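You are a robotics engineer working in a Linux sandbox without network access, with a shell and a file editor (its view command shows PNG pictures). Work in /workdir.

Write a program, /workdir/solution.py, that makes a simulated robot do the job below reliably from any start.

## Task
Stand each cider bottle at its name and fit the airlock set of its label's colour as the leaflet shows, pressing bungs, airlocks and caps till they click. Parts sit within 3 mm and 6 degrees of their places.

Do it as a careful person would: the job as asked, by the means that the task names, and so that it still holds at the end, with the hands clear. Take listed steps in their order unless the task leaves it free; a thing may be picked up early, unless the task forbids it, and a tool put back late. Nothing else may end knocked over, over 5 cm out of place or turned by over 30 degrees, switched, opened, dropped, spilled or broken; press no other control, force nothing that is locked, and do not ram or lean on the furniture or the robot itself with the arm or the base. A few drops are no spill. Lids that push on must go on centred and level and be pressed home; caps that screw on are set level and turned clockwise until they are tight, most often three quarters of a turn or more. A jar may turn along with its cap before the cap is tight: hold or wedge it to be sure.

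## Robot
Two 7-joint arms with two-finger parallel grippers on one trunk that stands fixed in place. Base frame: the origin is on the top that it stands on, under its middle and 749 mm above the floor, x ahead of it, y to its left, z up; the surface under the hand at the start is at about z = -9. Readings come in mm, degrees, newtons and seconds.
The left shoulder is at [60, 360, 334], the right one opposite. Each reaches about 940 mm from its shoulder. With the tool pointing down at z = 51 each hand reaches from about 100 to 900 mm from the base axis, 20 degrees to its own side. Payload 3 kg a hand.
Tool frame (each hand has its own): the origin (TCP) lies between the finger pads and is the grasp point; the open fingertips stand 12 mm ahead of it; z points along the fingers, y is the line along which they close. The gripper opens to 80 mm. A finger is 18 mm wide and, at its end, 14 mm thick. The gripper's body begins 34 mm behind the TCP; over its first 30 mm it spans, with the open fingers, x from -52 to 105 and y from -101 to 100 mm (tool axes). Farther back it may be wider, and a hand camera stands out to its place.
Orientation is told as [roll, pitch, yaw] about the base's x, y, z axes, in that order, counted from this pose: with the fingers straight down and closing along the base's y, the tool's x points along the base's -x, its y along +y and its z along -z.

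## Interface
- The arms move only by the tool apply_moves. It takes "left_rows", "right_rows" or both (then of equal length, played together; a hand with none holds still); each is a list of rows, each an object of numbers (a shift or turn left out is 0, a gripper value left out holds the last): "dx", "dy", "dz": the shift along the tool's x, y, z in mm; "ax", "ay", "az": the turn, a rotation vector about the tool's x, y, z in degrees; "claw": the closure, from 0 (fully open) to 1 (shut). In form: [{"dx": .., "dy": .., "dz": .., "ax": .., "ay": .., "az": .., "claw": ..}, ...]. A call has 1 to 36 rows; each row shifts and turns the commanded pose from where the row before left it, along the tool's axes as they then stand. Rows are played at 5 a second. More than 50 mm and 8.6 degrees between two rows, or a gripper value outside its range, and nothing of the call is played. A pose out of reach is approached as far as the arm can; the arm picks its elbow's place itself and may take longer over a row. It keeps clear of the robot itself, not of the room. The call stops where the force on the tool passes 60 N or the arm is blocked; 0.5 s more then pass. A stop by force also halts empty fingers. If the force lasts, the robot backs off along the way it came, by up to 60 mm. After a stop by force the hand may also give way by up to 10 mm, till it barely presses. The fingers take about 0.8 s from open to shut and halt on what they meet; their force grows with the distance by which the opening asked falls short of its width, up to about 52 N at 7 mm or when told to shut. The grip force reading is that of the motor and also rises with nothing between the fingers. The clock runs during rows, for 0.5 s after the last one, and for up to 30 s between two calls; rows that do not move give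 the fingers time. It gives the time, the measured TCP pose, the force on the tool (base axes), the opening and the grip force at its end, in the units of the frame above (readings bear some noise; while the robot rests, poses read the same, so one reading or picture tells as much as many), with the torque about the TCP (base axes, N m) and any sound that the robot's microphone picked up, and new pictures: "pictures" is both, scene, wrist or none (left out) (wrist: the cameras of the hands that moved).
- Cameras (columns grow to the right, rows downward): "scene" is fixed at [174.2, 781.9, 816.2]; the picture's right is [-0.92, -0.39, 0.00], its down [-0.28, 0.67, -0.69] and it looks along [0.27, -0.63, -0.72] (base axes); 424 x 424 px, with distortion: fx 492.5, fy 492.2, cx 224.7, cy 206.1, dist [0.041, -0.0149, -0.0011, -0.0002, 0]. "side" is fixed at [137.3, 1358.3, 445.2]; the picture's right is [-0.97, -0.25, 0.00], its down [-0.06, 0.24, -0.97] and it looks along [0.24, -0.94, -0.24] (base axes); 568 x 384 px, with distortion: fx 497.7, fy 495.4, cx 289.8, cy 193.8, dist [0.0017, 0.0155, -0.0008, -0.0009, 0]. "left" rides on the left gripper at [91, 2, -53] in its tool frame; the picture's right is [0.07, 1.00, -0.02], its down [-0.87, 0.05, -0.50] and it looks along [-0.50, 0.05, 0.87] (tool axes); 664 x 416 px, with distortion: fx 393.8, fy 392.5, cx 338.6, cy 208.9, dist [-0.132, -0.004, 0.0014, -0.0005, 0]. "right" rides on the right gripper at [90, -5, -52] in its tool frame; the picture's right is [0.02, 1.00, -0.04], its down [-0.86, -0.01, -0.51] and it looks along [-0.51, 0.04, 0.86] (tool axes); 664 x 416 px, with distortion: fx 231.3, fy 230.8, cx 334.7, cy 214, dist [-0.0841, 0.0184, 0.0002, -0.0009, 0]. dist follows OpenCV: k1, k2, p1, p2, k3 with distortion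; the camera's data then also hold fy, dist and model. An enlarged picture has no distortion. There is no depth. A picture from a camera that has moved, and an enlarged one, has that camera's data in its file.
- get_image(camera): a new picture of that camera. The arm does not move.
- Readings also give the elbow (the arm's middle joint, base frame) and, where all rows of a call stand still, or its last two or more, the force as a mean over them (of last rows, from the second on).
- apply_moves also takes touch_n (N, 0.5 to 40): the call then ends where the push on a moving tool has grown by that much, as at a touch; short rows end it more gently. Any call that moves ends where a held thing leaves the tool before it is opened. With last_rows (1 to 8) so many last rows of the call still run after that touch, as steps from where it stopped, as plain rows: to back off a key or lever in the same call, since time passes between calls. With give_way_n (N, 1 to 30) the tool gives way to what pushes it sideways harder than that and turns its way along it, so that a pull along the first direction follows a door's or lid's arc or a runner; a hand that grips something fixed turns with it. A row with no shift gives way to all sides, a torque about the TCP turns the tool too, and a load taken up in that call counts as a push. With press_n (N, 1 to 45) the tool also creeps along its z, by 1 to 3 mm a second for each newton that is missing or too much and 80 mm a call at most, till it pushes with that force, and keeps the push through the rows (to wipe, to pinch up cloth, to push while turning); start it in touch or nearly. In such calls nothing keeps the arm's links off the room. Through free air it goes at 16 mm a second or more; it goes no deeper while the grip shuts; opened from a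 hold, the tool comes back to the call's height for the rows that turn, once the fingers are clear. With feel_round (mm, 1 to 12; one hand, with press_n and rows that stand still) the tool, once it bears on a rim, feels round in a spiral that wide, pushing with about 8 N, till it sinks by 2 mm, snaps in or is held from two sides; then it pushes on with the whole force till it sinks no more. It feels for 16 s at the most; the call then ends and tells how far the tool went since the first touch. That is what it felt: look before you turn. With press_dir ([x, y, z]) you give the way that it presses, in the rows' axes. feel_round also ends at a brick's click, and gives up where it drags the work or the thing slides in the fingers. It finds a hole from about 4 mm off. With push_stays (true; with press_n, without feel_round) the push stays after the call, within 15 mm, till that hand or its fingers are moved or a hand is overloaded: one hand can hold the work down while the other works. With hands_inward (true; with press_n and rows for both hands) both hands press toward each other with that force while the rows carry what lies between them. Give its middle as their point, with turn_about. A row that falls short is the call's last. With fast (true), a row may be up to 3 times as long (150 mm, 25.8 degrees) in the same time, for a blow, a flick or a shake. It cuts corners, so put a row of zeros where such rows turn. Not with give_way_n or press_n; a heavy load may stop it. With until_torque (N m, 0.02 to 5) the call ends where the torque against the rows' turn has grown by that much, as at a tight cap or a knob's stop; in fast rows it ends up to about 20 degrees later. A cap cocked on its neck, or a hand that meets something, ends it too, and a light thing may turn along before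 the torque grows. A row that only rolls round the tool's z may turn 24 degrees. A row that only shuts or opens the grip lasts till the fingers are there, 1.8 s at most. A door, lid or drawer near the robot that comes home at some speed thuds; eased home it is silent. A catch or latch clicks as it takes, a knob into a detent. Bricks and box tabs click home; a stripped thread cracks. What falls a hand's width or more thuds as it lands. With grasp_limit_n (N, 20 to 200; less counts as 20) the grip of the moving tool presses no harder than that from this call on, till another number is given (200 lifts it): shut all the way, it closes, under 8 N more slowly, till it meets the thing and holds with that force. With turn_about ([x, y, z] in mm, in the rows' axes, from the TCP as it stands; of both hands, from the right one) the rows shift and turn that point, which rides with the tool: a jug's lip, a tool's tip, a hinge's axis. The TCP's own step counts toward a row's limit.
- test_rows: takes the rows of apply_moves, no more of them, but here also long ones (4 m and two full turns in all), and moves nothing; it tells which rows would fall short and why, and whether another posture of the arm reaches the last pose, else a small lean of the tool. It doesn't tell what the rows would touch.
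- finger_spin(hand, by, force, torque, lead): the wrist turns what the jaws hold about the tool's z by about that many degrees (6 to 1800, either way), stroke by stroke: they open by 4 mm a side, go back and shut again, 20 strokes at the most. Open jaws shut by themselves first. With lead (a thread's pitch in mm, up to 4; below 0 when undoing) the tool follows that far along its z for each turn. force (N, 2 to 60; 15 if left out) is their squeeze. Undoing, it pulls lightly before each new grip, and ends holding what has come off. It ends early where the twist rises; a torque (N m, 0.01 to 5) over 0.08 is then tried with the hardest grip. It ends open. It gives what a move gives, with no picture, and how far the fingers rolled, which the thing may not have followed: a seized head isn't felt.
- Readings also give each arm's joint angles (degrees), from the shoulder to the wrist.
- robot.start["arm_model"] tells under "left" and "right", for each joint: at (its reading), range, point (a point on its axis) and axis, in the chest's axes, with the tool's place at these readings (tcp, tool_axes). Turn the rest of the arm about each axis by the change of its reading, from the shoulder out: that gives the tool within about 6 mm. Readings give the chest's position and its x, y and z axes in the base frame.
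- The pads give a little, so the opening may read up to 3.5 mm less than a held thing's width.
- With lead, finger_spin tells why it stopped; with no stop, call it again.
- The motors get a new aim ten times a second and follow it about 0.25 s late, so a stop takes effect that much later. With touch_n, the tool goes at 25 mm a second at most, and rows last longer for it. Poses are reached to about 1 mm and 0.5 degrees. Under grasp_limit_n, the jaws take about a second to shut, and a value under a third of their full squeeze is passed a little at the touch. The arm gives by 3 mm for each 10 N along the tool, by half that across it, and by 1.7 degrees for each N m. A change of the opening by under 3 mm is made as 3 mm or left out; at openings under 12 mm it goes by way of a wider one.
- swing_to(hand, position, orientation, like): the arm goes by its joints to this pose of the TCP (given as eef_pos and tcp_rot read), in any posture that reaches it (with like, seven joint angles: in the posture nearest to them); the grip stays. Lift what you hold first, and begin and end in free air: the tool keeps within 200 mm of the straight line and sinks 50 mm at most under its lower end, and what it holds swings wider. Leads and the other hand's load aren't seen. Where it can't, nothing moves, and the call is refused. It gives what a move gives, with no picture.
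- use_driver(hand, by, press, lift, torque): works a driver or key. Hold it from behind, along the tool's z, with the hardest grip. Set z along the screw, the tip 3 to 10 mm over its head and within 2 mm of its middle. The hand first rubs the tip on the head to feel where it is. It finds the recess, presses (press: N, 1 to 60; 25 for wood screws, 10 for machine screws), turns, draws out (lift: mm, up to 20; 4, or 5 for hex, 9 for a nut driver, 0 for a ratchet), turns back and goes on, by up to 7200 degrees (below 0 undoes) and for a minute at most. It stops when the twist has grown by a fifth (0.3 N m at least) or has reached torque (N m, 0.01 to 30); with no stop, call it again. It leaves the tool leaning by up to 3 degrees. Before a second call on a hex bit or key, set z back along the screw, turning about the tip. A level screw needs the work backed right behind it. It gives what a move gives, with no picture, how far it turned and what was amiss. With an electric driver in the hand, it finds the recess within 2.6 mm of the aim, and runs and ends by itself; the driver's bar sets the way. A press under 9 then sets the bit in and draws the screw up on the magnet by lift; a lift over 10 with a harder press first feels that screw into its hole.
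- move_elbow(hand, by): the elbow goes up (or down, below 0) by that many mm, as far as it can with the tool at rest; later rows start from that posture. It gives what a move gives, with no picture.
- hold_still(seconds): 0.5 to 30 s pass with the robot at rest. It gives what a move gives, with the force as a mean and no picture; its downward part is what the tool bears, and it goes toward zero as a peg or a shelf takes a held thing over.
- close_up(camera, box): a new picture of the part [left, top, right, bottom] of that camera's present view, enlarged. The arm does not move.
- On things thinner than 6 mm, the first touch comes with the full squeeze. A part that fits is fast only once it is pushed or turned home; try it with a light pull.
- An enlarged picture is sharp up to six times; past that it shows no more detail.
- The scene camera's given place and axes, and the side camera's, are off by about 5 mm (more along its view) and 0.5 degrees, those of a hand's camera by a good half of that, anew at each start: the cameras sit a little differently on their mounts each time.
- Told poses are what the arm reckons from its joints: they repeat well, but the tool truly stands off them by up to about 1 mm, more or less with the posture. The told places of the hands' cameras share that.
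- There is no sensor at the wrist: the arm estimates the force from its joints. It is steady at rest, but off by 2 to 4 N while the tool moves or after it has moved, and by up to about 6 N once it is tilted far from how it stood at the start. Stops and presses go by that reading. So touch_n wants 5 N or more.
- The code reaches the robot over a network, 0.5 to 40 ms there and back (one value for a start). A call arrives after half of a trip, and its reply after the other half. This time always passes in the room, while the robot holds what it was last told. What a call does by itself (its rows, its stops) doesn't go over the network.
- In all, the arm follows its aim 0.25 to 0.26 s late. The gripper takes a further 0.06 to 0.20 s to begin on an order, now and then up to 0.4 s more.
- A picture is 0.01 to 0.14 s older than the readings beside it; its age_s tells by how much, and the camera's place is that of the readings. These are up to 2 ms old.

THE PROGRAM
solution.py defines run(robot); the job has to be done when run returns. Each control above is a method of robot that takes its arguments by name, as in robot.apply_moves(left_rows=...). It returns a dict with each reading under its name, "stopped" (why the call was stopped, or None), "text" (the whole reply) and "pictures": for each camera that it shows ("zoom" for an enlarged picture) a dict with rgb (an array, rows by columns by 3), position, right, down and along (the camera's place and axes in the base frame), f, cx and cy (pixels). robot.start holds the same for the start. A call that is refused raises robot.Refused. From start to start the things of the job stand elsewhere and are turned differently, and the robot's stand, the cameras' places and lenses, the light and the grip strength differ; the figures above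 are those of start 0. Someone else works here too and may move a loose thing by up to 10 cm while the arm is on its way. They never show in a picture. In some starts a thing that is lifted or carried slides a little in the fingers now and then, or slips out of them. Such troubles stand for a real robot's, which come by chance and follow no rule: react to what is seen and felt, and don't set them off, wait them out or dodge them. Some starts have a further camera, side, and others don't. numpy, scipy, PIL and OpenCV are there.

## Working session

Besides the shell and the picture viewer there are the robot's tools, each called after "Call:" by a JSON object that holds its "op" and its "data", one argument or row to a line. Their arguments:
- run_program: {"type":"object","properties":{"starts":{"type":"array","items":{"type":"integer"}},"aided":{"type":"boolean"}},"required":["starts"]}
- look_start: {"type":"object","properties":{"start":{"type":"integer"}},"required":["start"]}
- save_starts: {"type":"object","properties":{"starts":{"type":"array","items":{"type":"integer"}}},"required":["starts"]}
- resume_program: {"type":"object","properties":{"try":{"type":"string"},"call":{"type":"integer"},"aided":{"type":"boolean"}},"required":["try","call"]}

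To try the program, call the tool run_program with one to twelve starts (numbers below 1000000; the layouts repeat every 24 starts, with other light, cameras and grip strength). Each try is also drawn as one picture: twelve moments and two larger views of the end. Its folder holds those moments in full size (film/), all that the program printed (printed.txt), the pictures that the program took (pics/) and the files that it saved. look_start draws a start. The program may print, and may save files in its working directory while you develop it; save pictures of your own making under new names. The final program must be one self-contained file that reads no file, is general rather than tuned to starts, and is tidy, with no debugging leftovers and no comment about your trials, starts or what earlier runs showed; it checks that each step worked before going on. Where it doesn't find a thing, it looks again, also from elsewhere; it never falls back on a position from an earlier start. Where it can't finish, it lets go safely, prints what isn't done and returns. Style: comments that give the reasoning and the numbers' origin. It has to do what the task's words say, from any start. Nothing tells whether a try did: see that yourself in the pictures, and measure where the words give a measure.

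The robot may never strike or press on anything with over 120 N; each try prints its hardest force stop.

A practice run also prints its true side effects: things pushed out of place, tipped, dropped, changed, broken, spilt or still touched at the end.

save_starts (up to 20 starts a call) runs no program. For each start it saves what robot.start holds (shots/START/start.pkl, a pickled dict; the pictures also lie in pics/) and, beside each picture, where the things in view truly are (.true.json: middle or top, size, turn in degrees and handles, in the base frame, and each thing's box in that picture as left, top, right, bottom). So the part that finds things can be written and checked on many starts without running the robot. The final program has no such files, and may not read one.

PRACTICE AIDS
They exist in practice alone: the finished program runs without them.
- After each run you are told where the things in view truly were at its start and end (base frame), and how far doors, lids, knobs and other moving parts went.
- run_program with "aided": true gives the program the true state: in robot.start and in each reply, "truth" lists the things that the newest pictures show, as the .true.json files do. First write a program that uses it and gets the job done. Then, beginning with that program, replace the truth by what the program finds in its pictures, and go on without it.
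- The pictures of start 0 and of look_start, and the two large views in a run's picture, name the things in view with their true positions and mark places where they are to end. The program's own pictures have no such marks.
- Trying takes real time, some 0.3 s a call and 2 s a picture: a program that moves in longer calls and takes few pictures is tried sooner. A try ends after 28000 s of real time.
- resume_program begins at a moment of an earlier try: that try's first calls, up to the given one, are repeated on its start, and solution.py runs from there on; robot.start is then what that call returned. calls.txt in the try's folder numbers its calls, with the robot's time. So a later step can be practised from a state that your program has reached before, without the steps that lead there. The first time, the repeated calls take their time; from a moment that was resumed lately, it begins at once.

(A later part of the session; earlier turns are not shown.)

Call:
{"op": "run_program", "data": {
  "starts": [7032,7033,7034,7035,7036,7037,7038,7039,7040,7041,7042,7043]
}}

```text
start 7032: the program ran to its end; ended at 1236 s after 1000 calls; force stops 0; side effects: none; picture: runs/056_start7032/film.png
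truly, at the start (base frame, mm): bottle caddy middle [336.0, 257.0, 7.0], turned -106.0 degrees; apple cider bottle middle [408.0, 469.0, 65.0], turned 79.0 degrees; airlock bell middle [467.0, 183.0, 8.0], turned 66.0 degrees; pear cider bottle middle [507.0, 369.0, 65.0], turned 163.0 degrees; airlock bell middle [315.0, -4.0, 8.0], turned 6.0 degrees; cherry cider bottle middle [513.0, 473.0, 65.0], turned 155.0 degrees; airlock bell middle [462.0, -268.0, 8.0], turned 161.0 degrees; green bung middle [341.0, 48.0, 4.0], turned 72.0 degrees; green airlock middle [336.0, -245.0, 7.0], turned -36.0 degrees; green airlock cap middle [160.0, -167.0, -3.0], turned 158.0 degrees; yellow bung middle [161.0, 100.0, 4.0], turned 27.0 degrees; yellow airlock middle [479.0, -20.0, 7.0], turned -22.0 degrees; yellow airlock cap middle [261.0, 60.0, -3.0], turned 117.0 degrees; red bung middle [394.0, 45.0, 4.0], turned -124.0 degrees; red airlock middle [494.0, -166.0, 7.0], turned 88.0 degrees; red airlock cap middle [334.0, -314.0, -3.0], turned -109.0 degrees
truly, at the end (base frame, mm): bottle caddy middle [336.0, 258.0, 7.0], turned -106.0 degrees; apple cider bottle middle [364.0, 354.0, 73.0], turned 70.0 degrees; airlock bell middle [311.0, 161.0, 189.0], turned -3.0 degrees; pear cider bottle middle [337.0, 259.0, 73.0], turned -177.0 degrees; airlock bell middle [363.0, 352.0, 189.0], turned 5.0 degrees; cherry cider bottle middle [310.0, 161.0, 73.0], turned 76.0 degrees; airlock bell middle [337.0, 261.0, 189.0], turned -3.0 degrees; green bung middle [364.0, 354.0, 147.0], turned 73.0 degrees; green airlock middle [364.0, 354.0, 179.0], turned 27.0 degrees; green airlock cap middle [364.0, 354.0, 218.0], turned 145.0 degrees; yellow bung middle [337.0, 259.0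, 147.0], turned -167.0 degrees; yellow airlock middle [337.0, 259.0, 179.0], turned -20.0 degrees; yellow airlock cap middle [337.0, 259.0, 218.0], turned -173.0 degrees; red bung middle [310.0, 161.0, 147.0], turned 134.0 degrees; red airlock middle [310.0, 161.0, 180.0], turned -30.0 degrees; red airlock cap middle [310.0, 161.0, 218.0], turned 101.0 degrees
Apple: done.
Pear: done.
Cherry: done.

start 7033: the program ran to its end; ended at 1314 s after 1044 calls; force stops 0; side effects: none; picture: runs/056_start7033/film.png
truly, at the start (base frame, mm): bottle caddy middle [232.0, 139.0, 15.0], turned -96.0 degrees; apple cider bottle middle [328.0, 431.0, 73.0], turned -54.0 degrees; airlock bell middle [495.0, 67.0, 16.0], turned 104.0 degrees; pear cider bottle middle [526.0, 333.0, 73.0], turned -71.0 degrees; airlock bell middle [178.0, -122.0, 16.0], turned -101.0 degrees; cherry cider bottle middle [254.0, 475.0, 73.0], turned 75.0 degrees; airlock bell middle [219.0, -225.0, 16.0], turned -117.0 degrees; green bung middle [347.0, -98.0, 12.0], turned -111.0 degrees; green airlock middle [473.0, -321.0, 15.0], turned -158.0 degrees; green airlock cap middle [342.0, -220.0, 5.0], turned -68.0 degrees; yellow bung middle [340.0, 93.0, 12.0], turned 158.0 degrees; yellow airlock middle [483.0, -132.0, 15.0], turned 70.0 degrees; yellow airlock cap middle [286.0, -367.0, 5.0], turned -120.0 degrees; red bung middle [454.0, 16.0, 12.0], turned -130.0 degrees; red airlock middle [519.0, -238.0, 15.0], turned -45.0 degrees; red airlock cap middle [138.0, -215.0, 5.0], turned -146.0 degrees
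truly, at the end (base frame, mm): bottle caddy middle [232.0, 140.0, 15.0], turned -96.0 degrees; apple cider bottle middle [242.0, 238.0, 80.0], turned 16.0 degrees; airlock bell middle [222.0, 43.0, 195.0], turned 178.0 degrees; pear cider bottle middle [231.0, 140.0, 80.0], turned 59.0 degrees; airlock bell middle [242.0, 238.0, 195.0], turned -91.0 degrees; cherry cider bottle middle [221.0, 42.0, 80.0], turned -15.0 degrees; airlock bell middle [232.0, 139.0, 195.0], turned -167.0 degrees; green bung middle [242.0, 238.0, 153.0], turned -161.0 degrees; green airlock middle [242.0, 238.0, 186.0], turned 12.0 degrees; green airlock cap middle [242.0, 238.0, 224.0], turned 82.0 degrees; yellow bung middle [231.0, 140.0, 153.0], turned 90.0 degrees; yellow airlock middle [231.0, 140.0, 186.0], turned -45.0 degrees; yellow airlock cap middle [231.0, 140.0, 224.0], turned 120.0 degrees; red bung middle [221.0, 42.0, 153.0], turned -29.0 degrees; red airlock middle [221.0, 42.0, 186.0], turned -38.0 degrees; red airlock cap middle [221.0, 42.0, 224.0], turned 113.0 degrees
Setback with the red airlock: the red airlock is not in the fingers.
Apple: done.
Pear: done.
Cherry: done.

start 7034: the program ran to its end; ended at 1013 s after 826 calls; force stops 0; side effects: none; picture: runs/056_start7034/film.png
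truly, at the start (base frame, mm): bottle caddy middle [196.0, 151.0, 14.0], turned -174.0 degrees; apple cider bottle middle [226.0, 301.0, 72.0], turned 97.0 degrees; airlock bell middle [550.0, 267.0, 15.0], turned -164.0 degrees; pear cider bottle middle [350.0, 424.0, 72.0], turned -104.0 degrees; airlock bell middle [389.0, 35.0, 15.0], turned -81.0 degrees; cherry cider bottle middle [400.0, 211.0, 72.0], turned -99.0 degrees; airlock bell middle [567.0, -93.0, 15.0], turned -81.0 degrees; green bung middle [364.0, -121.0, 11.0], turned -56.0 degrees; green airlock middle [325.0, -430.0, 15.0], turned 24.0 degrees; green airlock cap middle [300.0, -200.0, 5.0], turned 103.0 degrees; yellow bung middle [243.0, -127.0, 11.0], turned 115.0 degrees; yellow airlock middle [443.0, -67.0, 15.0], turned -22.0 degrees; yellow airlock cap middle [236.0, -309.0, 5.0], turned -95.0 degrees; red bung middle [222.0, -197.0, 11.0], turned -107.0 degrees; red airlock middle [370.0, -235.0, 15.0], turned 36.0 degrees; red airlock cap middle [91.0, -228.0, 5.0], turned -160.0 degrees
truly, at the end (base frame, mm): bottle caddy middle [196.0, 151.0, 14.0], turned -174.0 degrees; apple cider bottle middle [294.0, 160.0, 80.0], turned 96.0 degrees; airlock bell middle [197.0, 152.0, 194.0], turned -58.0 degrees; pear cider bottle middle [196.0, 153.0, 80.0], turned -44.0 degrees; airlock bell middle [100.0, 144.0, 194.0], turned -132.0 degrees; cherry cider bottle middle [100.0, 142.0, 80.0], turned -59.0 degrees; airlock bell middle [294.0, 158.0, 194.0], turned -32.0 degrees; green bung middle [294.0, 160.0, 152.0], turned 4.0 degrees; green airlock middle [294.0, 160.0, 184.0], turned -47.0 degrees; green airlock cap middle [294.0, 160.0, 222.0], turned 85.0 degrees; yellow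 bung middle [196.0, 153.0, 152.0], turned 54.0 degrees; yellow airlock middle [196.0, 153.0, 184.0], turned -32.0 degrees; yellow airlock cap middle [196.0, 153.0, 222.0], turned -176.0 degrees; red bung middle [100.0, 142.0, 152.0], turned 2.0 degrees; red airlock middle [100.0, 142.0, 184.0], turned -102.0 degrees; red airlock cap middle [100.0, 142.0, 222.0], turned 50.0 degrees
Setback with the red bottle: there is no clear way for the arm.
Setback with the white bell: the white bell is not in the fingers.
Apple: done.
Pear: done.
Cherry: done.

start 7035: the program ran to its end; ended at 1166 s after 916 calls; force stops 0; side effects: none; picture: runs/056_start7035/film.png
truly, at the start (base frame, mm): bottle caddy middle [283.0, 86.0, 12.0], turned -92.0 degrees; apple cider bottle middle [295.0, 514.0, 68.0], turned 154.0 degrees; airlock bell middle [191.0, 38.0, 13.0], turned 86.0 degrees; pear cider bottle middle [511.0, 376.0, 68.0], turned -167.0 degrees; airlock bell middle [406.0, -3.0, 13.0], turned -31.0 degrees; cherry cider bottle middle [311.0, 351.0, 68.0], turned 9.0 degrees; airlock bell middle [91.0, -111.0, 13.0], turned 15.0 degrees; green bung middle [118.0, -44.0, 9.0], turned 107.0 degrees; green airlock middle [500.0, -258.0, 12.0], turned -68.0 degrees; green airlock cap middle [197.0, -229.0, 2.0], turned 121.0 degrees; yellow bung middle [409.0, 132.0, 9.0], turned 131.0 degrees; yellow airlock middle [500.0, -68.0, 12.0], turned -120.0 degrees; yellow airlock cap middle [304.0, -332.0, 2.0], turned -140.0 degrees; red bung middle [252.0, -170.0, 9.0], turned -160.0 degrees; red airlock middle [368.0, -117.0, 12.0], turned 66.0 degrees; red airlock cap middle [286.0, -241.0, 2.0], turned -115.0 degrees
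truly, at the end (base frame, mm): bottle caddy middle [283.0, 86.0, 12.0], turned -92.0 degrees; apple cider bottle middle [286.0, 181.0, 75.0], turned 81.0 degrees; airlock bell middle [286.0, 181.0, 186.0], turned -164.0 degrees; pear cider bottle middle [284.0, 86.0, 75.0], turned 154.0 degrees; airlock bell middle [284.0, 87.0, 186.0], turned -61.0 degrees; cherry cider bottle middle [280.0, -9.0, 75.0], turned 99.0 degrees; airlock bell middle [280.0, -9.0, 186.0], turned 45.0 degrees; green bung middle [286.0, 181.0, 146.0], turned 120.0 degrees; green airlock middle [286.0, 181.0, 177.0], turned 20.0 degrees; green airlock cap middle [286.0, 181.0, 214.0], turned 51.0 degrees; yellow bung middle [284.0, 86.0, 146.0], turned -11.0 degrees; yellow airlock middle [284.0, 86.0, 177.0], turned 40.0 degrees; yellow airlock cap middle [284.0, 86.0, 214.0], turned 54.0 degrees; red bung middle [280.0, -9.0, 146.0], turned -83.0 degrees; red airlock middle [280.0, -9.0, 177.0], turned -44.0 degrees; red airlock cap middle [280.0, -9.0, 214.0], turned -155.0 degrees
Setback with the red bung: the red bung is not where it was.
Apple: done.
Pear: done.
Cherry: done.

start 7036: the simulator could not run this start; take another

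start 7037: the program ran to its end; ended at 1122 s after 927 calls; force stops 0; side effects: none; picture: runs/056_start7037/film.png
truly, at the start (base frame, mm): bottle caddy middle [254.0, 175.0, 8.0], turned -7.0 degrees; apple cider bottle middle [354.0, 470.0, 66.0], turned -44.0 degrees; airlock bell middle [381.0, -121.0, 9.0], turned -6.0 degrees; pear cider bottle middle [236.0, 421.0, 66.0], turned -27.0 degrees; airlock bell middle [469.0, 40.0, 9.0], turned -84.0 degrees; cherry cider bottle middle [438.0, 365.0, 66.0], turned 164.0 degrees; airlock bell middle [408.0, -166.0, 9.0], turned -78.0 degrees; green bung middle [170.0, -238.0, 5.0], turned 2.0 degrees; green airlock middle [481.0, -379.0, 9.0], turned -155.0 degrees; green airlock cap middle [249.0, -221.0, -2.0], turned 44.0 degrees; yellow bung middle [268.0, 0.0, 5.0], turned -176.0 degrees; yellow airlock middle [543.0, -90.0, 41.0], turned -163.0 degrees; yellow airlock cap middle [357.0, -433.0, -2.0], turned -126.0 degrees; red bung middle [415.0, 275.0, 5.0], turned -50.0 degrees; red airlock middle [375.0, -261.0, 9.0], turned -93.0 degrees; red airlock cap middle [67.0, -220.0, -2.0], turned 124.0 degrees
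truly, at the end (base frame, mm): bottle caddy middle [254.0, 175.0, 8.0], turned -7.0 degrees; apple cider bottle middle [156.0, 187.0, 73.0], turned 0.0 degrees; airlock bell middle [254.0, 174.0, 188.0], turned 35.0 degrees; pear cider bottle middle [255.0, 176.0, 73.0], turned 33.0 degrees; airlock bell middle [350.0, 165.0, 188.0], turned -64.0 degrees; cherry cider bottle middle [351.0, 164.0, 73.0], turned -26.0 degrees; airlock bell middle [155.0, 186.0, 188.0], turned -118.0 degrees; green bung middle [156.0, 187.0, 146.0], turned -97.0 degrees; green airlock middle [156.0, 187.0, 178.0], turned -86.0 degrees; green airlock cap middle [156.0, 187.0, 216.0], turned -16.0 degrees; yellow bung middle [255.0, 176.0, 146.0], turned -166.0 degrees; yellow airlock middle [255.0, 176.0, 178.0], turned -58.0 degrees; yellow airlock cap middle [255.0, 176.0, 216.0], turned -106.0 degrees; red bung middle [351.0, 164.0, 146.0], turned 148.0 degrees; red airlock middle [351.0, 164.0, 178.0], turned 1.0 degrees; red airlock cap middle [351.0, 164.0, 216.0], turned 54.0 degrees
Apple: done.
Pear: done.
Cherry: done.

start 7038: the program ran to its end; ended at 1150 s after 940 calls; force stops 0; side effects: none; picture: runs/056_start7038/film.png
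truly, at the start (base frame, mm): bottle caddy middle [184.0, 136.0, 15.0], turned 96.0 degrees; apple cider bottle middle [209.0, 395.0, 70.0], turned 66.0 degrees; airlock bell middle [437.0, -75.0, 16.0], turned 71.0 degrees; pear cider bottle middle [456.0, 431.0, 70.0], turned 0.0 degrees; airlock bell middle [408.0, -22.0, 16.0], turned 124.0 degrees; cherry cider bottle middle [489.0, 512.0, 70.0], turned -133.0 degrees; airlock bell middle [341.0, -369.0, 16.0], turned 112.0 degrees; green bung middle [282.0, -101.0, 12.0], turned 145.0 degrees; green airlock middle [363.0, -305.0, 47.0], turned 16.0 degrees; green airlock cap middle [88.0, -138.0, 5.0], turned 106.0 degrees; yellow bung middle [152.0, -191.0, 12.0], turned -81.0 degrees; yellow airlock middle [555.0, -91.0, 15.0], turned 22.0 degrees; yellow airlock cap middle [198.0, -275.0, 5.0], turned 68.0 degrees; red bung middle [330.0, 63.0, 12.0], turned 51.0 degrees; red airlock middle [487.0, -210.0, 15.0], turned 80.0 degrees; red airlock cap middle [355.0, -85.0, 5.0], turned 164.0 degrees
truly, at the end (base frame, mm): bottle caddy middle [185.0, 137.0, 15.0], turned 96.0 degrees; apple cider bottle middle [195.0, 45.0, 78.0], turned 77.0 degrees; airlock bell middle [196.0, 46.0, 187.0], turned 13.0 degrees; pear cider bottle middle [184.0, 138.0, 78.0], turned -80.0 degrees; airlock bell middle [175.0, 230.0, 187.0], turned 102.0 degrees; cherry cider bottle middle [175.0, 230.0, 78.0], turned 147.0 degrees; airlock bell middle [183.0, 140.0, 187.0], turned -47.0 degrees; green bung middle [195.0, 45.0, 147.0], turned 109.0 degrees; green airlock middle [195.0, 45.0, 178.0], turned 176.0 degrees; green airlock cap middle [195.0, 45.0, 215.0], turned 137.0 degrees; yellow bung middle [184.0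, 138.0, 147.0], turned -155.0 degrees; yellow airlock middle [184.0, 138.0, 178.0], turned -3.0 degrees; yellow airlock cap middle [184.0, 138.0, 215.0], turned -2.0 degrees; red bung middle [175.0, 230.0, 147.0], turned 32.0 degrees; red airlock middle [175.0, 230.0, 178.0], turned -41.0 degrees; red airlock cap middle [175.0, 230.0, 215.0], turned 84.0 degrees
Apple: done.
Pear: done.
Cherry: done.

start 7039: the program ran to its end; ended at 1214 s after 989 calls; force stops 0; side effects: none; picture: runs/056_start7039/film.png
truly, at the start (base frame, mm): bottle caddy middle [394.0, 66.0, 9.0], turned -4.0 degrees; apple cider bottle middle [347.0, 509.0, 63.0], turned -34.0 degrees; airlock bell middle [316.0, -18.0, 10.0], turned 98.0 degrees; pear cider bottle middle [420.0, 384.0, 63.0], turned 37.0 degrees; airlock bell middle [409.0, -13.0, 10.0], turned 18.0 degrees; cherry cider bottle middle [148.0, 262.0, 63.0], turned 4.0 degrees; airlock bell middle [148.0, 68.0, 10.0], turned -132.0 degrees; green bung middle [442.0, 256.0, 6.0], turned 98.0 degrees; green airlock middle [375.0, -331.0, 9.0], turned -46.0 degrees; green airlock cap middle [163.0, -256.0, -1.0], turned -173.0 degrees; yellow bung middle [240.0, -122.0, 6.0], turned 90.0 degrees; yellow airlock middle [358.0, -77.0, 9.0], turned -82.0 degrees; yellow airlock cap middle [294.0, -240.0, -1.0], turned 21.0 degrees; red bung middle [122.0, -25.0, 6.0], turned -43.0 degrees; red airlock middle [507.0, -108.0, 9.0], turned 95.0 degrees; red airlock cap middle [102.0, -195.0, -1.0], turned -170.0 degrees
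truly, at the end (base frame, mm): bottle caddy middle [394.0, 67.0, 9.0], turned -4.0 degrees; apple cider bottle middle [302.0, 74.0, 71.0], turned -114.0 degrees; airlock bell middle [394.0, 66.0, 179.0], turned 48.0 degrees; pear cider bottle middle [394.0, 66.0, 71.0], turned -43.0 degrees; airlock bell middle [302.0, 74.0, 179.0], turned 98.0 degrees; cherry cider bottle middle [488.0, 60.0, 71.0], turned 4.0 degrees; airlock bell middle [488.0, 59.0, 179.0], turned 27.0 degrees; green bung middle [302.0, 74.0, 140.0], turned 138.0 degrees; green airlock middle [302.0, 74.0, 170.0], turned 27.0 degrees; green airlock cap middle [302.0, 74.0, 206.0], turned 97.0 degrees; yellow bung middle [394.0, 66.0, 140.0], turned 82.0 degrees; yellow airlock middle [394.0, 66.0, 170.0], turned -26.0 degrees; yellow airlock cap middle [394.0, 66.0, 206.0], turned 2.0 degrees; red bung middle [488.0, 60.0, 140.0], turned -46.0 degrees; red airlock middle [488.0, 60.0, 170.0], turned 159.0 degrees; red airlock cap middle [488.0, 60.0, 206.0], turned 160.0 degrees
Setback with the green airlock: the green airlock is not in the fingers.
Setback with the red airlock: the red airlock is not in the fingers.
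Apple: done.
Pear: done.
Cherry: done.

start 7040: the program ran to its end; ended at 1064 s after 863 calls; force stops 0; side effects: none; picture: runs/056_start7040/film.png
truly, at the start (base frame, mm): bottle caddy middle [322.0, 197.0, 10.0], turned -92.0 degrees; apple cider bottle middle [283.0, 591.0, 66.0], turned -29.0 degrees; airlock bell middle [164.0, -63.0, 11.0], turned 95.0 degrees; pear cider bottle middle [288.0, 394.0, 66.0], turned -142.0 degrees; airlock bell middle [456.0, 152.0, 11.0], turned -113.0 degrees; cherry cider bottle middle [411.0, 422.0, 66.0], turned -159.0 degrees; airlock bell middle [105.0, 90.0, 11.0], turned 56.0 degrees; green bung middle [219.0, -96.0, 7.0], turned 18.0 degrees; green airlock middle [585.0, -106.0, 10.0], turned -156.0 degrees; green airlock cap middle [262.0, -260.0, 0.0], turned 46.0 degrees; yellow bung middle [188.0, 105.0, 7.0], turned 67.0 degrees; yellow airlock middle [384.0, -34.0, 10.0], turned 82.0 degrees; yellow airlock cap middle [323.0, -153.0, 0.0], turned 126.0 degrees; red bung middle [334.0, -47.0, 7.0], turned -80.0 degrees; red airlock middle [554.0, -6.0, 10.0], turned 125.0 degrees; red airlock cap middle [143.0, -201.0, 0.0], turned -1.0 degrees
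truly, at the end (base frame, mm): bottle caddy middle [322.0, 197.0, 10.0], turned -92.0 degrees; apple cider bottle middle [325.0, 292.0, 74.0], turned -100.0 degrees; airlock bell middle [323.0, 291.0, 186.0], turned -95.0 degrees; pear cider bottle middle [321.0, 197.0, 74.0], turned -102.0 degrees; airlock bell middle [320.0, 103.0, 186.0], turned -125.0 degrees; cherry cider bottle middle [318.0, 102.0, 74.0], turned 141.0 degrees; airlock bell middle [322.0, 199.0, 186.0], turned 42.0 degrees; green bung middle [325.0, 292.0, 145.0], turned 10.0 degrees; green airlock middle [325.0, 292.0, 177.0], turned 26.0 degrees; green airlock cap middle [325.0, 292.0, 214.0], turned -64.0 degrees; yellow bung middle [321.0, 197.0, 145.0], turned -162.0 degrees; yellow airlock middle [321.0, 197.0, 177.0], turned -10.0 degrees; yellow airlock cap middle [321.0, 197.0, 214.0], turned 155.0 degrees; red bung middle [318.0, 102.0, 145.0], turned -100.0 degrees; red airlock middle [318.0, 102.0, 177.0], turned 120.0 degrees; red airlock cap middle [318.0, 102.0, 214.0], turned -81.0 degrees
Setback with the red airlock: the red airlock is not where it was.
Apple: done.
Pear: done.
Cherry: done.

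start 7041: the program ran to its end; ended at 3253 s after 2630 calls; force stops 0; side effects: none; picture: runs/056_start7041/film.png
truly, at the start (base frame, mm): bottle caddy middle [319.0, 71.0, 9.0], turned -94.0 degrees; apple cider bottle middle [264.0, 334.0, 65.0], turned 162.0 degrees; airlock bell middle [343.0, 318.0, 10.0], turned 118.0 degrees; pear cider bottle middle [469.0, 236.0, 65.0], turned -153.0 degrees; airlock bell middle [400.0, -38.0, 10.0], turned 59.0 degrees; cherry cider bottle middle [360.0, 468.0, 65.0], turned -48.0 degrees; airlock bell middle [456.0, -254.0, 10.0], turned 156.0 degrees; green bung middle [156.0, -31.0, 6.0], turned -99.0 degrees; green airlock middle [434.0, -377.0, 10.0], turned 143.0 degrees; green airlock cap middle [287.0, -229.0, -1.0], turned -149.0 degrees; yellow bung middle [246.0, -153.0, 6.0], turned -95.0 degrees; yellow airlock middle [538.0, -172.0, 10.0], turned 29.0 degrees; yellow airlock cap middle [208.0, -235.0, -1.0], turned -124.0 degrees; red bung middle [450.0, 165.0, 6.0], turned 31.0 degrees; red airlock middle [363.0, -212.0, 42.0], turned -71.0 degrees; red airlock cap middle [34.0, -209.0, -1.0], turned -86.0 degrees
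truly, at the end (base frame, mm): bottle caddy middle [318.0, 72.0, 9.0], turned -94.0 degrees; apple cider bottle middle [325.0, 168.0, 73.0], turned 172.0 degrees; airlock bell middle [321.0, 72.0, 185.0], turned 177.0 degrees; pear cider bottle middle [320.0, 71.0, 73.0], turned 146.0 degrees; airlock bell middle [481.0, 319.0, 4.0], turned 91.0 degrees; cherry cider bottle middle [693.0, -277.0, 23.0], turned -52.0 degrees; airlock bell middle [325.0, 170.0, 185.0], turned -124.0 degrees; green bung middle [325.0, 168.0, 144.0], turned 171.0 degrees; green airlock middle [325.0, 168.0, 176.0], turned 6.0 degrees; green airlock cap middle [325.0, 168.0, 213.0], turned 14.0 degrees; yellow bung middle [320.0, 71.0, 144.0], turned -62.0 degrees; yellow airlock middle [320.0, 71.0, 176.0], turned -21.0 degrees; yellow airlock cap middle [320.0, 71.0, 213.0], turned 166.0 degrees; red bung middle [749.0, -234.0, 23.0], turned 128.0 degrees; red airlock middle [774.0, -214.0, 23.0], turned 128.0 degrees; red airlock cap middle [34.0, -209.0, -1.0], turned -86.0 degrees
Setback with the green bottle: the green bottle is not in the fingers.
Setback with the yellow bung: the yellow bung is not in the fingers.
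Setback with the white bell: the white bell did not find its seat.
Setback with the white bell: the white bell did not find its seat.
Setback with the white bell: the hand has no room there.
Setback with the white bell: the white bell did not find its seat.
Setback with the white bell: the white bell did not find its seat.
Setback with the white bell: the white bell did not find its seat.
Setback with the white bell: the white bell did not find its seat.
Setback with the white bell: the red airlock is not at its seat.
Setback with the red airlock: the red airlock is nowhere to be seen.
Setback with the red airlock: the red airlock is nowhere to be seen.
Setback with the red airlock: the red airlock is nowhere to be seen.
Setback with the red airlock: the red airlock is nowhere to be seen.
Setback with the red airlock: the red airlock is nowhere to be seen.
Last look: the red bung is not at its seat.
Apple: done.
Pear: done.
Cherry: not done: bung, airlock, bell, cap.

start 7042: the program ran to its end; ended at 1189 s after 970 calls; force stops 0; side effects: none; picture: runs/056_start7042/film.png
truly, at the start (base frame, mm): bottle caddy middle [283.0, 214.0, 10.0], turned -88.0 degrees; apple cider bottle middle [440.0, 336.0, 67.0], turned 16.0 degrees; airlock bell middle [130.0, -89.0, 11.0], turned -17.0 degrees; pear cider bottle middle [308.0, 418.0, 67.0], turned -6.0 degrees; airlock bell middle [422.0, 225.0, 11.0], turned 83.0 degrees; cherry cider bottle middle [311.0, 599.0, 67.0], turned -38.0 degrees; airlock bell middle [467.0, 140.0, 11.0], turned 165.0 degrees; green bung middle [377.0, 331.0, 7.0], turned -48.0 degrees; green airlock middle [545.0, -205.0, 10.0], turned -56.0 degrees; green airlock cap middle [119.0, -221.0, 0.0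], turned 84.0 degrees; yellow bung middle [118.0, 50.0, 7.0], turned -167.0 degrees; yellow airlock middle [458.0, -47.0, 43.0], turned -50.0 degrees; yellow airlock cap middle [232.0, -87.0, 0.0], turned -81.0 degrees; red bung middle [307.0, 20.0, 7.0], turned 63.0 degrees; red airlock middle [494.0, -101.0, 43.0], turned -168.0 degrees; red airlock cap middle [396.0, -186.0, 0.0], turned 22.0 degrees
truly, at the end (base frame, mm): bottle caddy middle [284.0, 215.0, 10.0], turned -88.0 degrees; apple cider bottle middle [280.0, 313.0, 75.0], turned 97.0 degrees; airlock bell middle [280.0, 312.0, 189.0], turned 14.0 degrees; pear cider bottle middle [283.0, 215.0, 75.0], turned 64.0 degrees; airlock bell middle [289.0, 119.0, 189.0], turned 64.0 degrees; cherry cider bottle middle [288.0, 118.0, 75.0], turned -128.0 degrees; airlock bell middle [282.0, 215.0, 189.0], turned -101.0 degrees; green bung middle [280.0, 313.0, 147.0], turned -38.0 degrees; green airlock middle [280.0, 313.0, 179.0], turned -16.0 degrees; green airlock cap middle [280.0, 313.0, 217.0], turned 4.0 degrees; yellow bung middle [283.0, 215.0, 147.0], turned 155.0 degrees; yellow airlock middle [283.0, 215.0, 179.0], turned -39.0 degrees; yellow airlock cap middle [283.0, 215.0, 217.0], turned -121.0 degrees; red bung middle [288.0, 118.0, 147.0], turned 67.0 degrees; red airlock middle [288.0, 118.0, 179.0], turned 132.0 degrees; red airlock cap middle [288.0, 118.0, 217.0], turned 122.0 degrees
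Apple: done.
Pear: done.
Cherry: done.

start 7043: the program ran to its end; ended at 1185 s after 942 calls; force stops 0; side effects: none; picture: runs/056_start7043/film.png
truly, at the start (base frame, mm): bottle caddy middle [165.0, 91.0, 13.0], turned -100.0 degrees; apple cider bottle middle [413.0, 298.0, 69.0], turned -174.0 degrees; airlock bell middle [320.0, -57.0, 14.0], turned 168.0 degrees; pear cider bottle middle [301.0, 342.0, 69.0], turned 96.0 degrees; airlock bell middle [302.0, 136.0, 14.0], turned -46.0 degrees; cherry cider bottle middle [381.0, 478.0, 69.0], turned -50.0 degrees; airlock bell middle [361.0, -43.0, 14.0], turned 74.0 degrees; green bung middle [357.0, 250.0, 11.0], turned 76.0 degrees; green airlock middle [516.0, -356.0, 14.0], turned 11.0 degrees; green airlock cap middle [346.0, -185.0, 4.0], turned 43.0 degrees; yellow bung middle [149.0, -99.0, 11.0], turned -87.0 degrees; yellow airlock middle [518.0, -73.0, 14.0], turned -178.0 degrees; yellow airlock cap middle [156.0, -204.0, 4.0], turned 6.0 degrees; red bung middle [238.0, -214.0, 11.0], turned -110.0 degrees; red airlock middle [565.0, -164.0, 14.0], turned -57.0 degrees; red airlock cap middle [242.0, -410.0, 4.0], turned 100.0 degrees
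truly, at the end (base frame, mm): bottle caddy middle [165.0, 91.0, 13.0], turned -100.0 degrees; apple cider bottle middle [181.0, 185.0, 76.0], turned -144.0 degrees; airlock bell middle [181.0, 185.0, 186.0], turned 78.0 degrees; pear cider bottle middle [164.0, 91.0, 76.0], turned 147.0 degrees; airlock bell middle [164.0, 91.0, 186.0], turned 34.0 degrees; cherry cider bottle middle [149.0, -1.0, 76.0], turned -151.0 degrees; airlock bell middle [149.0, 1.0, 186.0], turned -42.0 degrees; green bung middle [181.0, 185.0, 146.0], turned 95.0 degrees; green airlock middle [181.0, 185.0, 177.0], turned 24.0 degrees; green airlock cap middle [181.0, 185.0, 213.0], turned -18.0 degrees; yellow bung middle [164.0, 91.0, 146.0], turned -96.0 degrees; yellow airlock middle [164.0, 91.0, 177.0], turned 10.0 degrees; yellow airlock cap middle [164.0, 91.0, 213.0], turned -84.0 degrees; red bung middle [149.0, -1.0, 146.0], turned 148.0 degrees; red airlock middle [149.0, -1.0, 177.0], turned 2.0 degrees; red airlock cap middle [149.0, -1.0, 213.0], turned -110.0 degrees
Setback with the red bung: the red bung is not where it was.
Apple: done.
Pear: done.
Cherry: done.
```

View /workdir/runs/056_start7041/film.png

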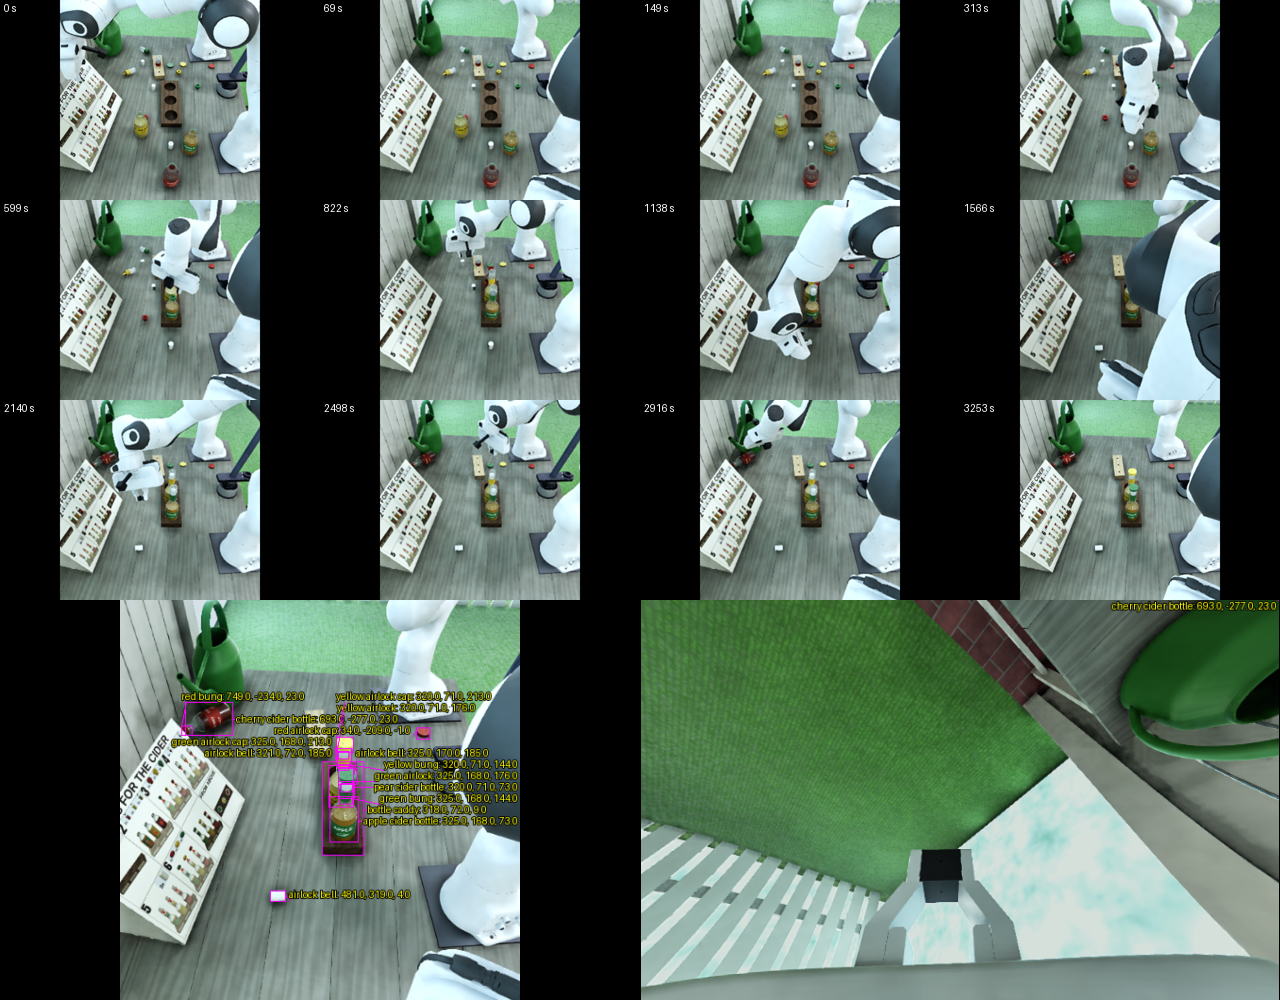

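```bash
cd /workdir && ls runs/056_start7041 && ls runs/056_start7041/pics | wc -l && ls runs/056_start7041/film && head -5 runs/056_start7041/calls.txt && wc -l runs/056_start7041/calls.txt && ls . tools src 2>/dev/null | head -100
```

```text
calls.txt
film
film.png
pics
printed.txt
solution.py
764
00_0s.png
01_69s.png
02_149s.png
03_313s.png
04_599s.png
05_822s.png
06_1138s.png
07_1566s.png
08_2140s.png
09_2498s.png
10_2916s.png
11_3253s.png
1 2.4 s apply_moves
2 3.7 s apply_moves
3 5.6 s apply_moves
4 6.9 s apply_moves
5 7.9 s swing_to
2630 runs/056_start7041/calls.txt
.:
data
dev
pics
runs
shots
solution.py
src
start0
tools
view

src:
00_head.py
10_geometry.py
20_arm.py
30_picture.py
35_things.py
40_fit.py
45_room.py
50_find.py
60_hand.py
65_survey.py
70_plan.py
80_job.py

tools:
base.py
build.py
dat.py
drops.py
dry.py
final.py
fits.py
hard.py
hard3.py
hard4.py
hard5.py
hard6.py
last.py
lg.sh
loadset.py
ls_truth.py
m.py
mc.py
mc2.py
mc3.py
mont.py
offs.py
pics.py
plot_layouts.py
raw.py
recon.py
seeat.py
show.py
showl.py
sm.py
sm.sh
snaps.py
snaps2.py
sol.py
state.py
sub.py
t_stray.py
tile.py
touch.py
```

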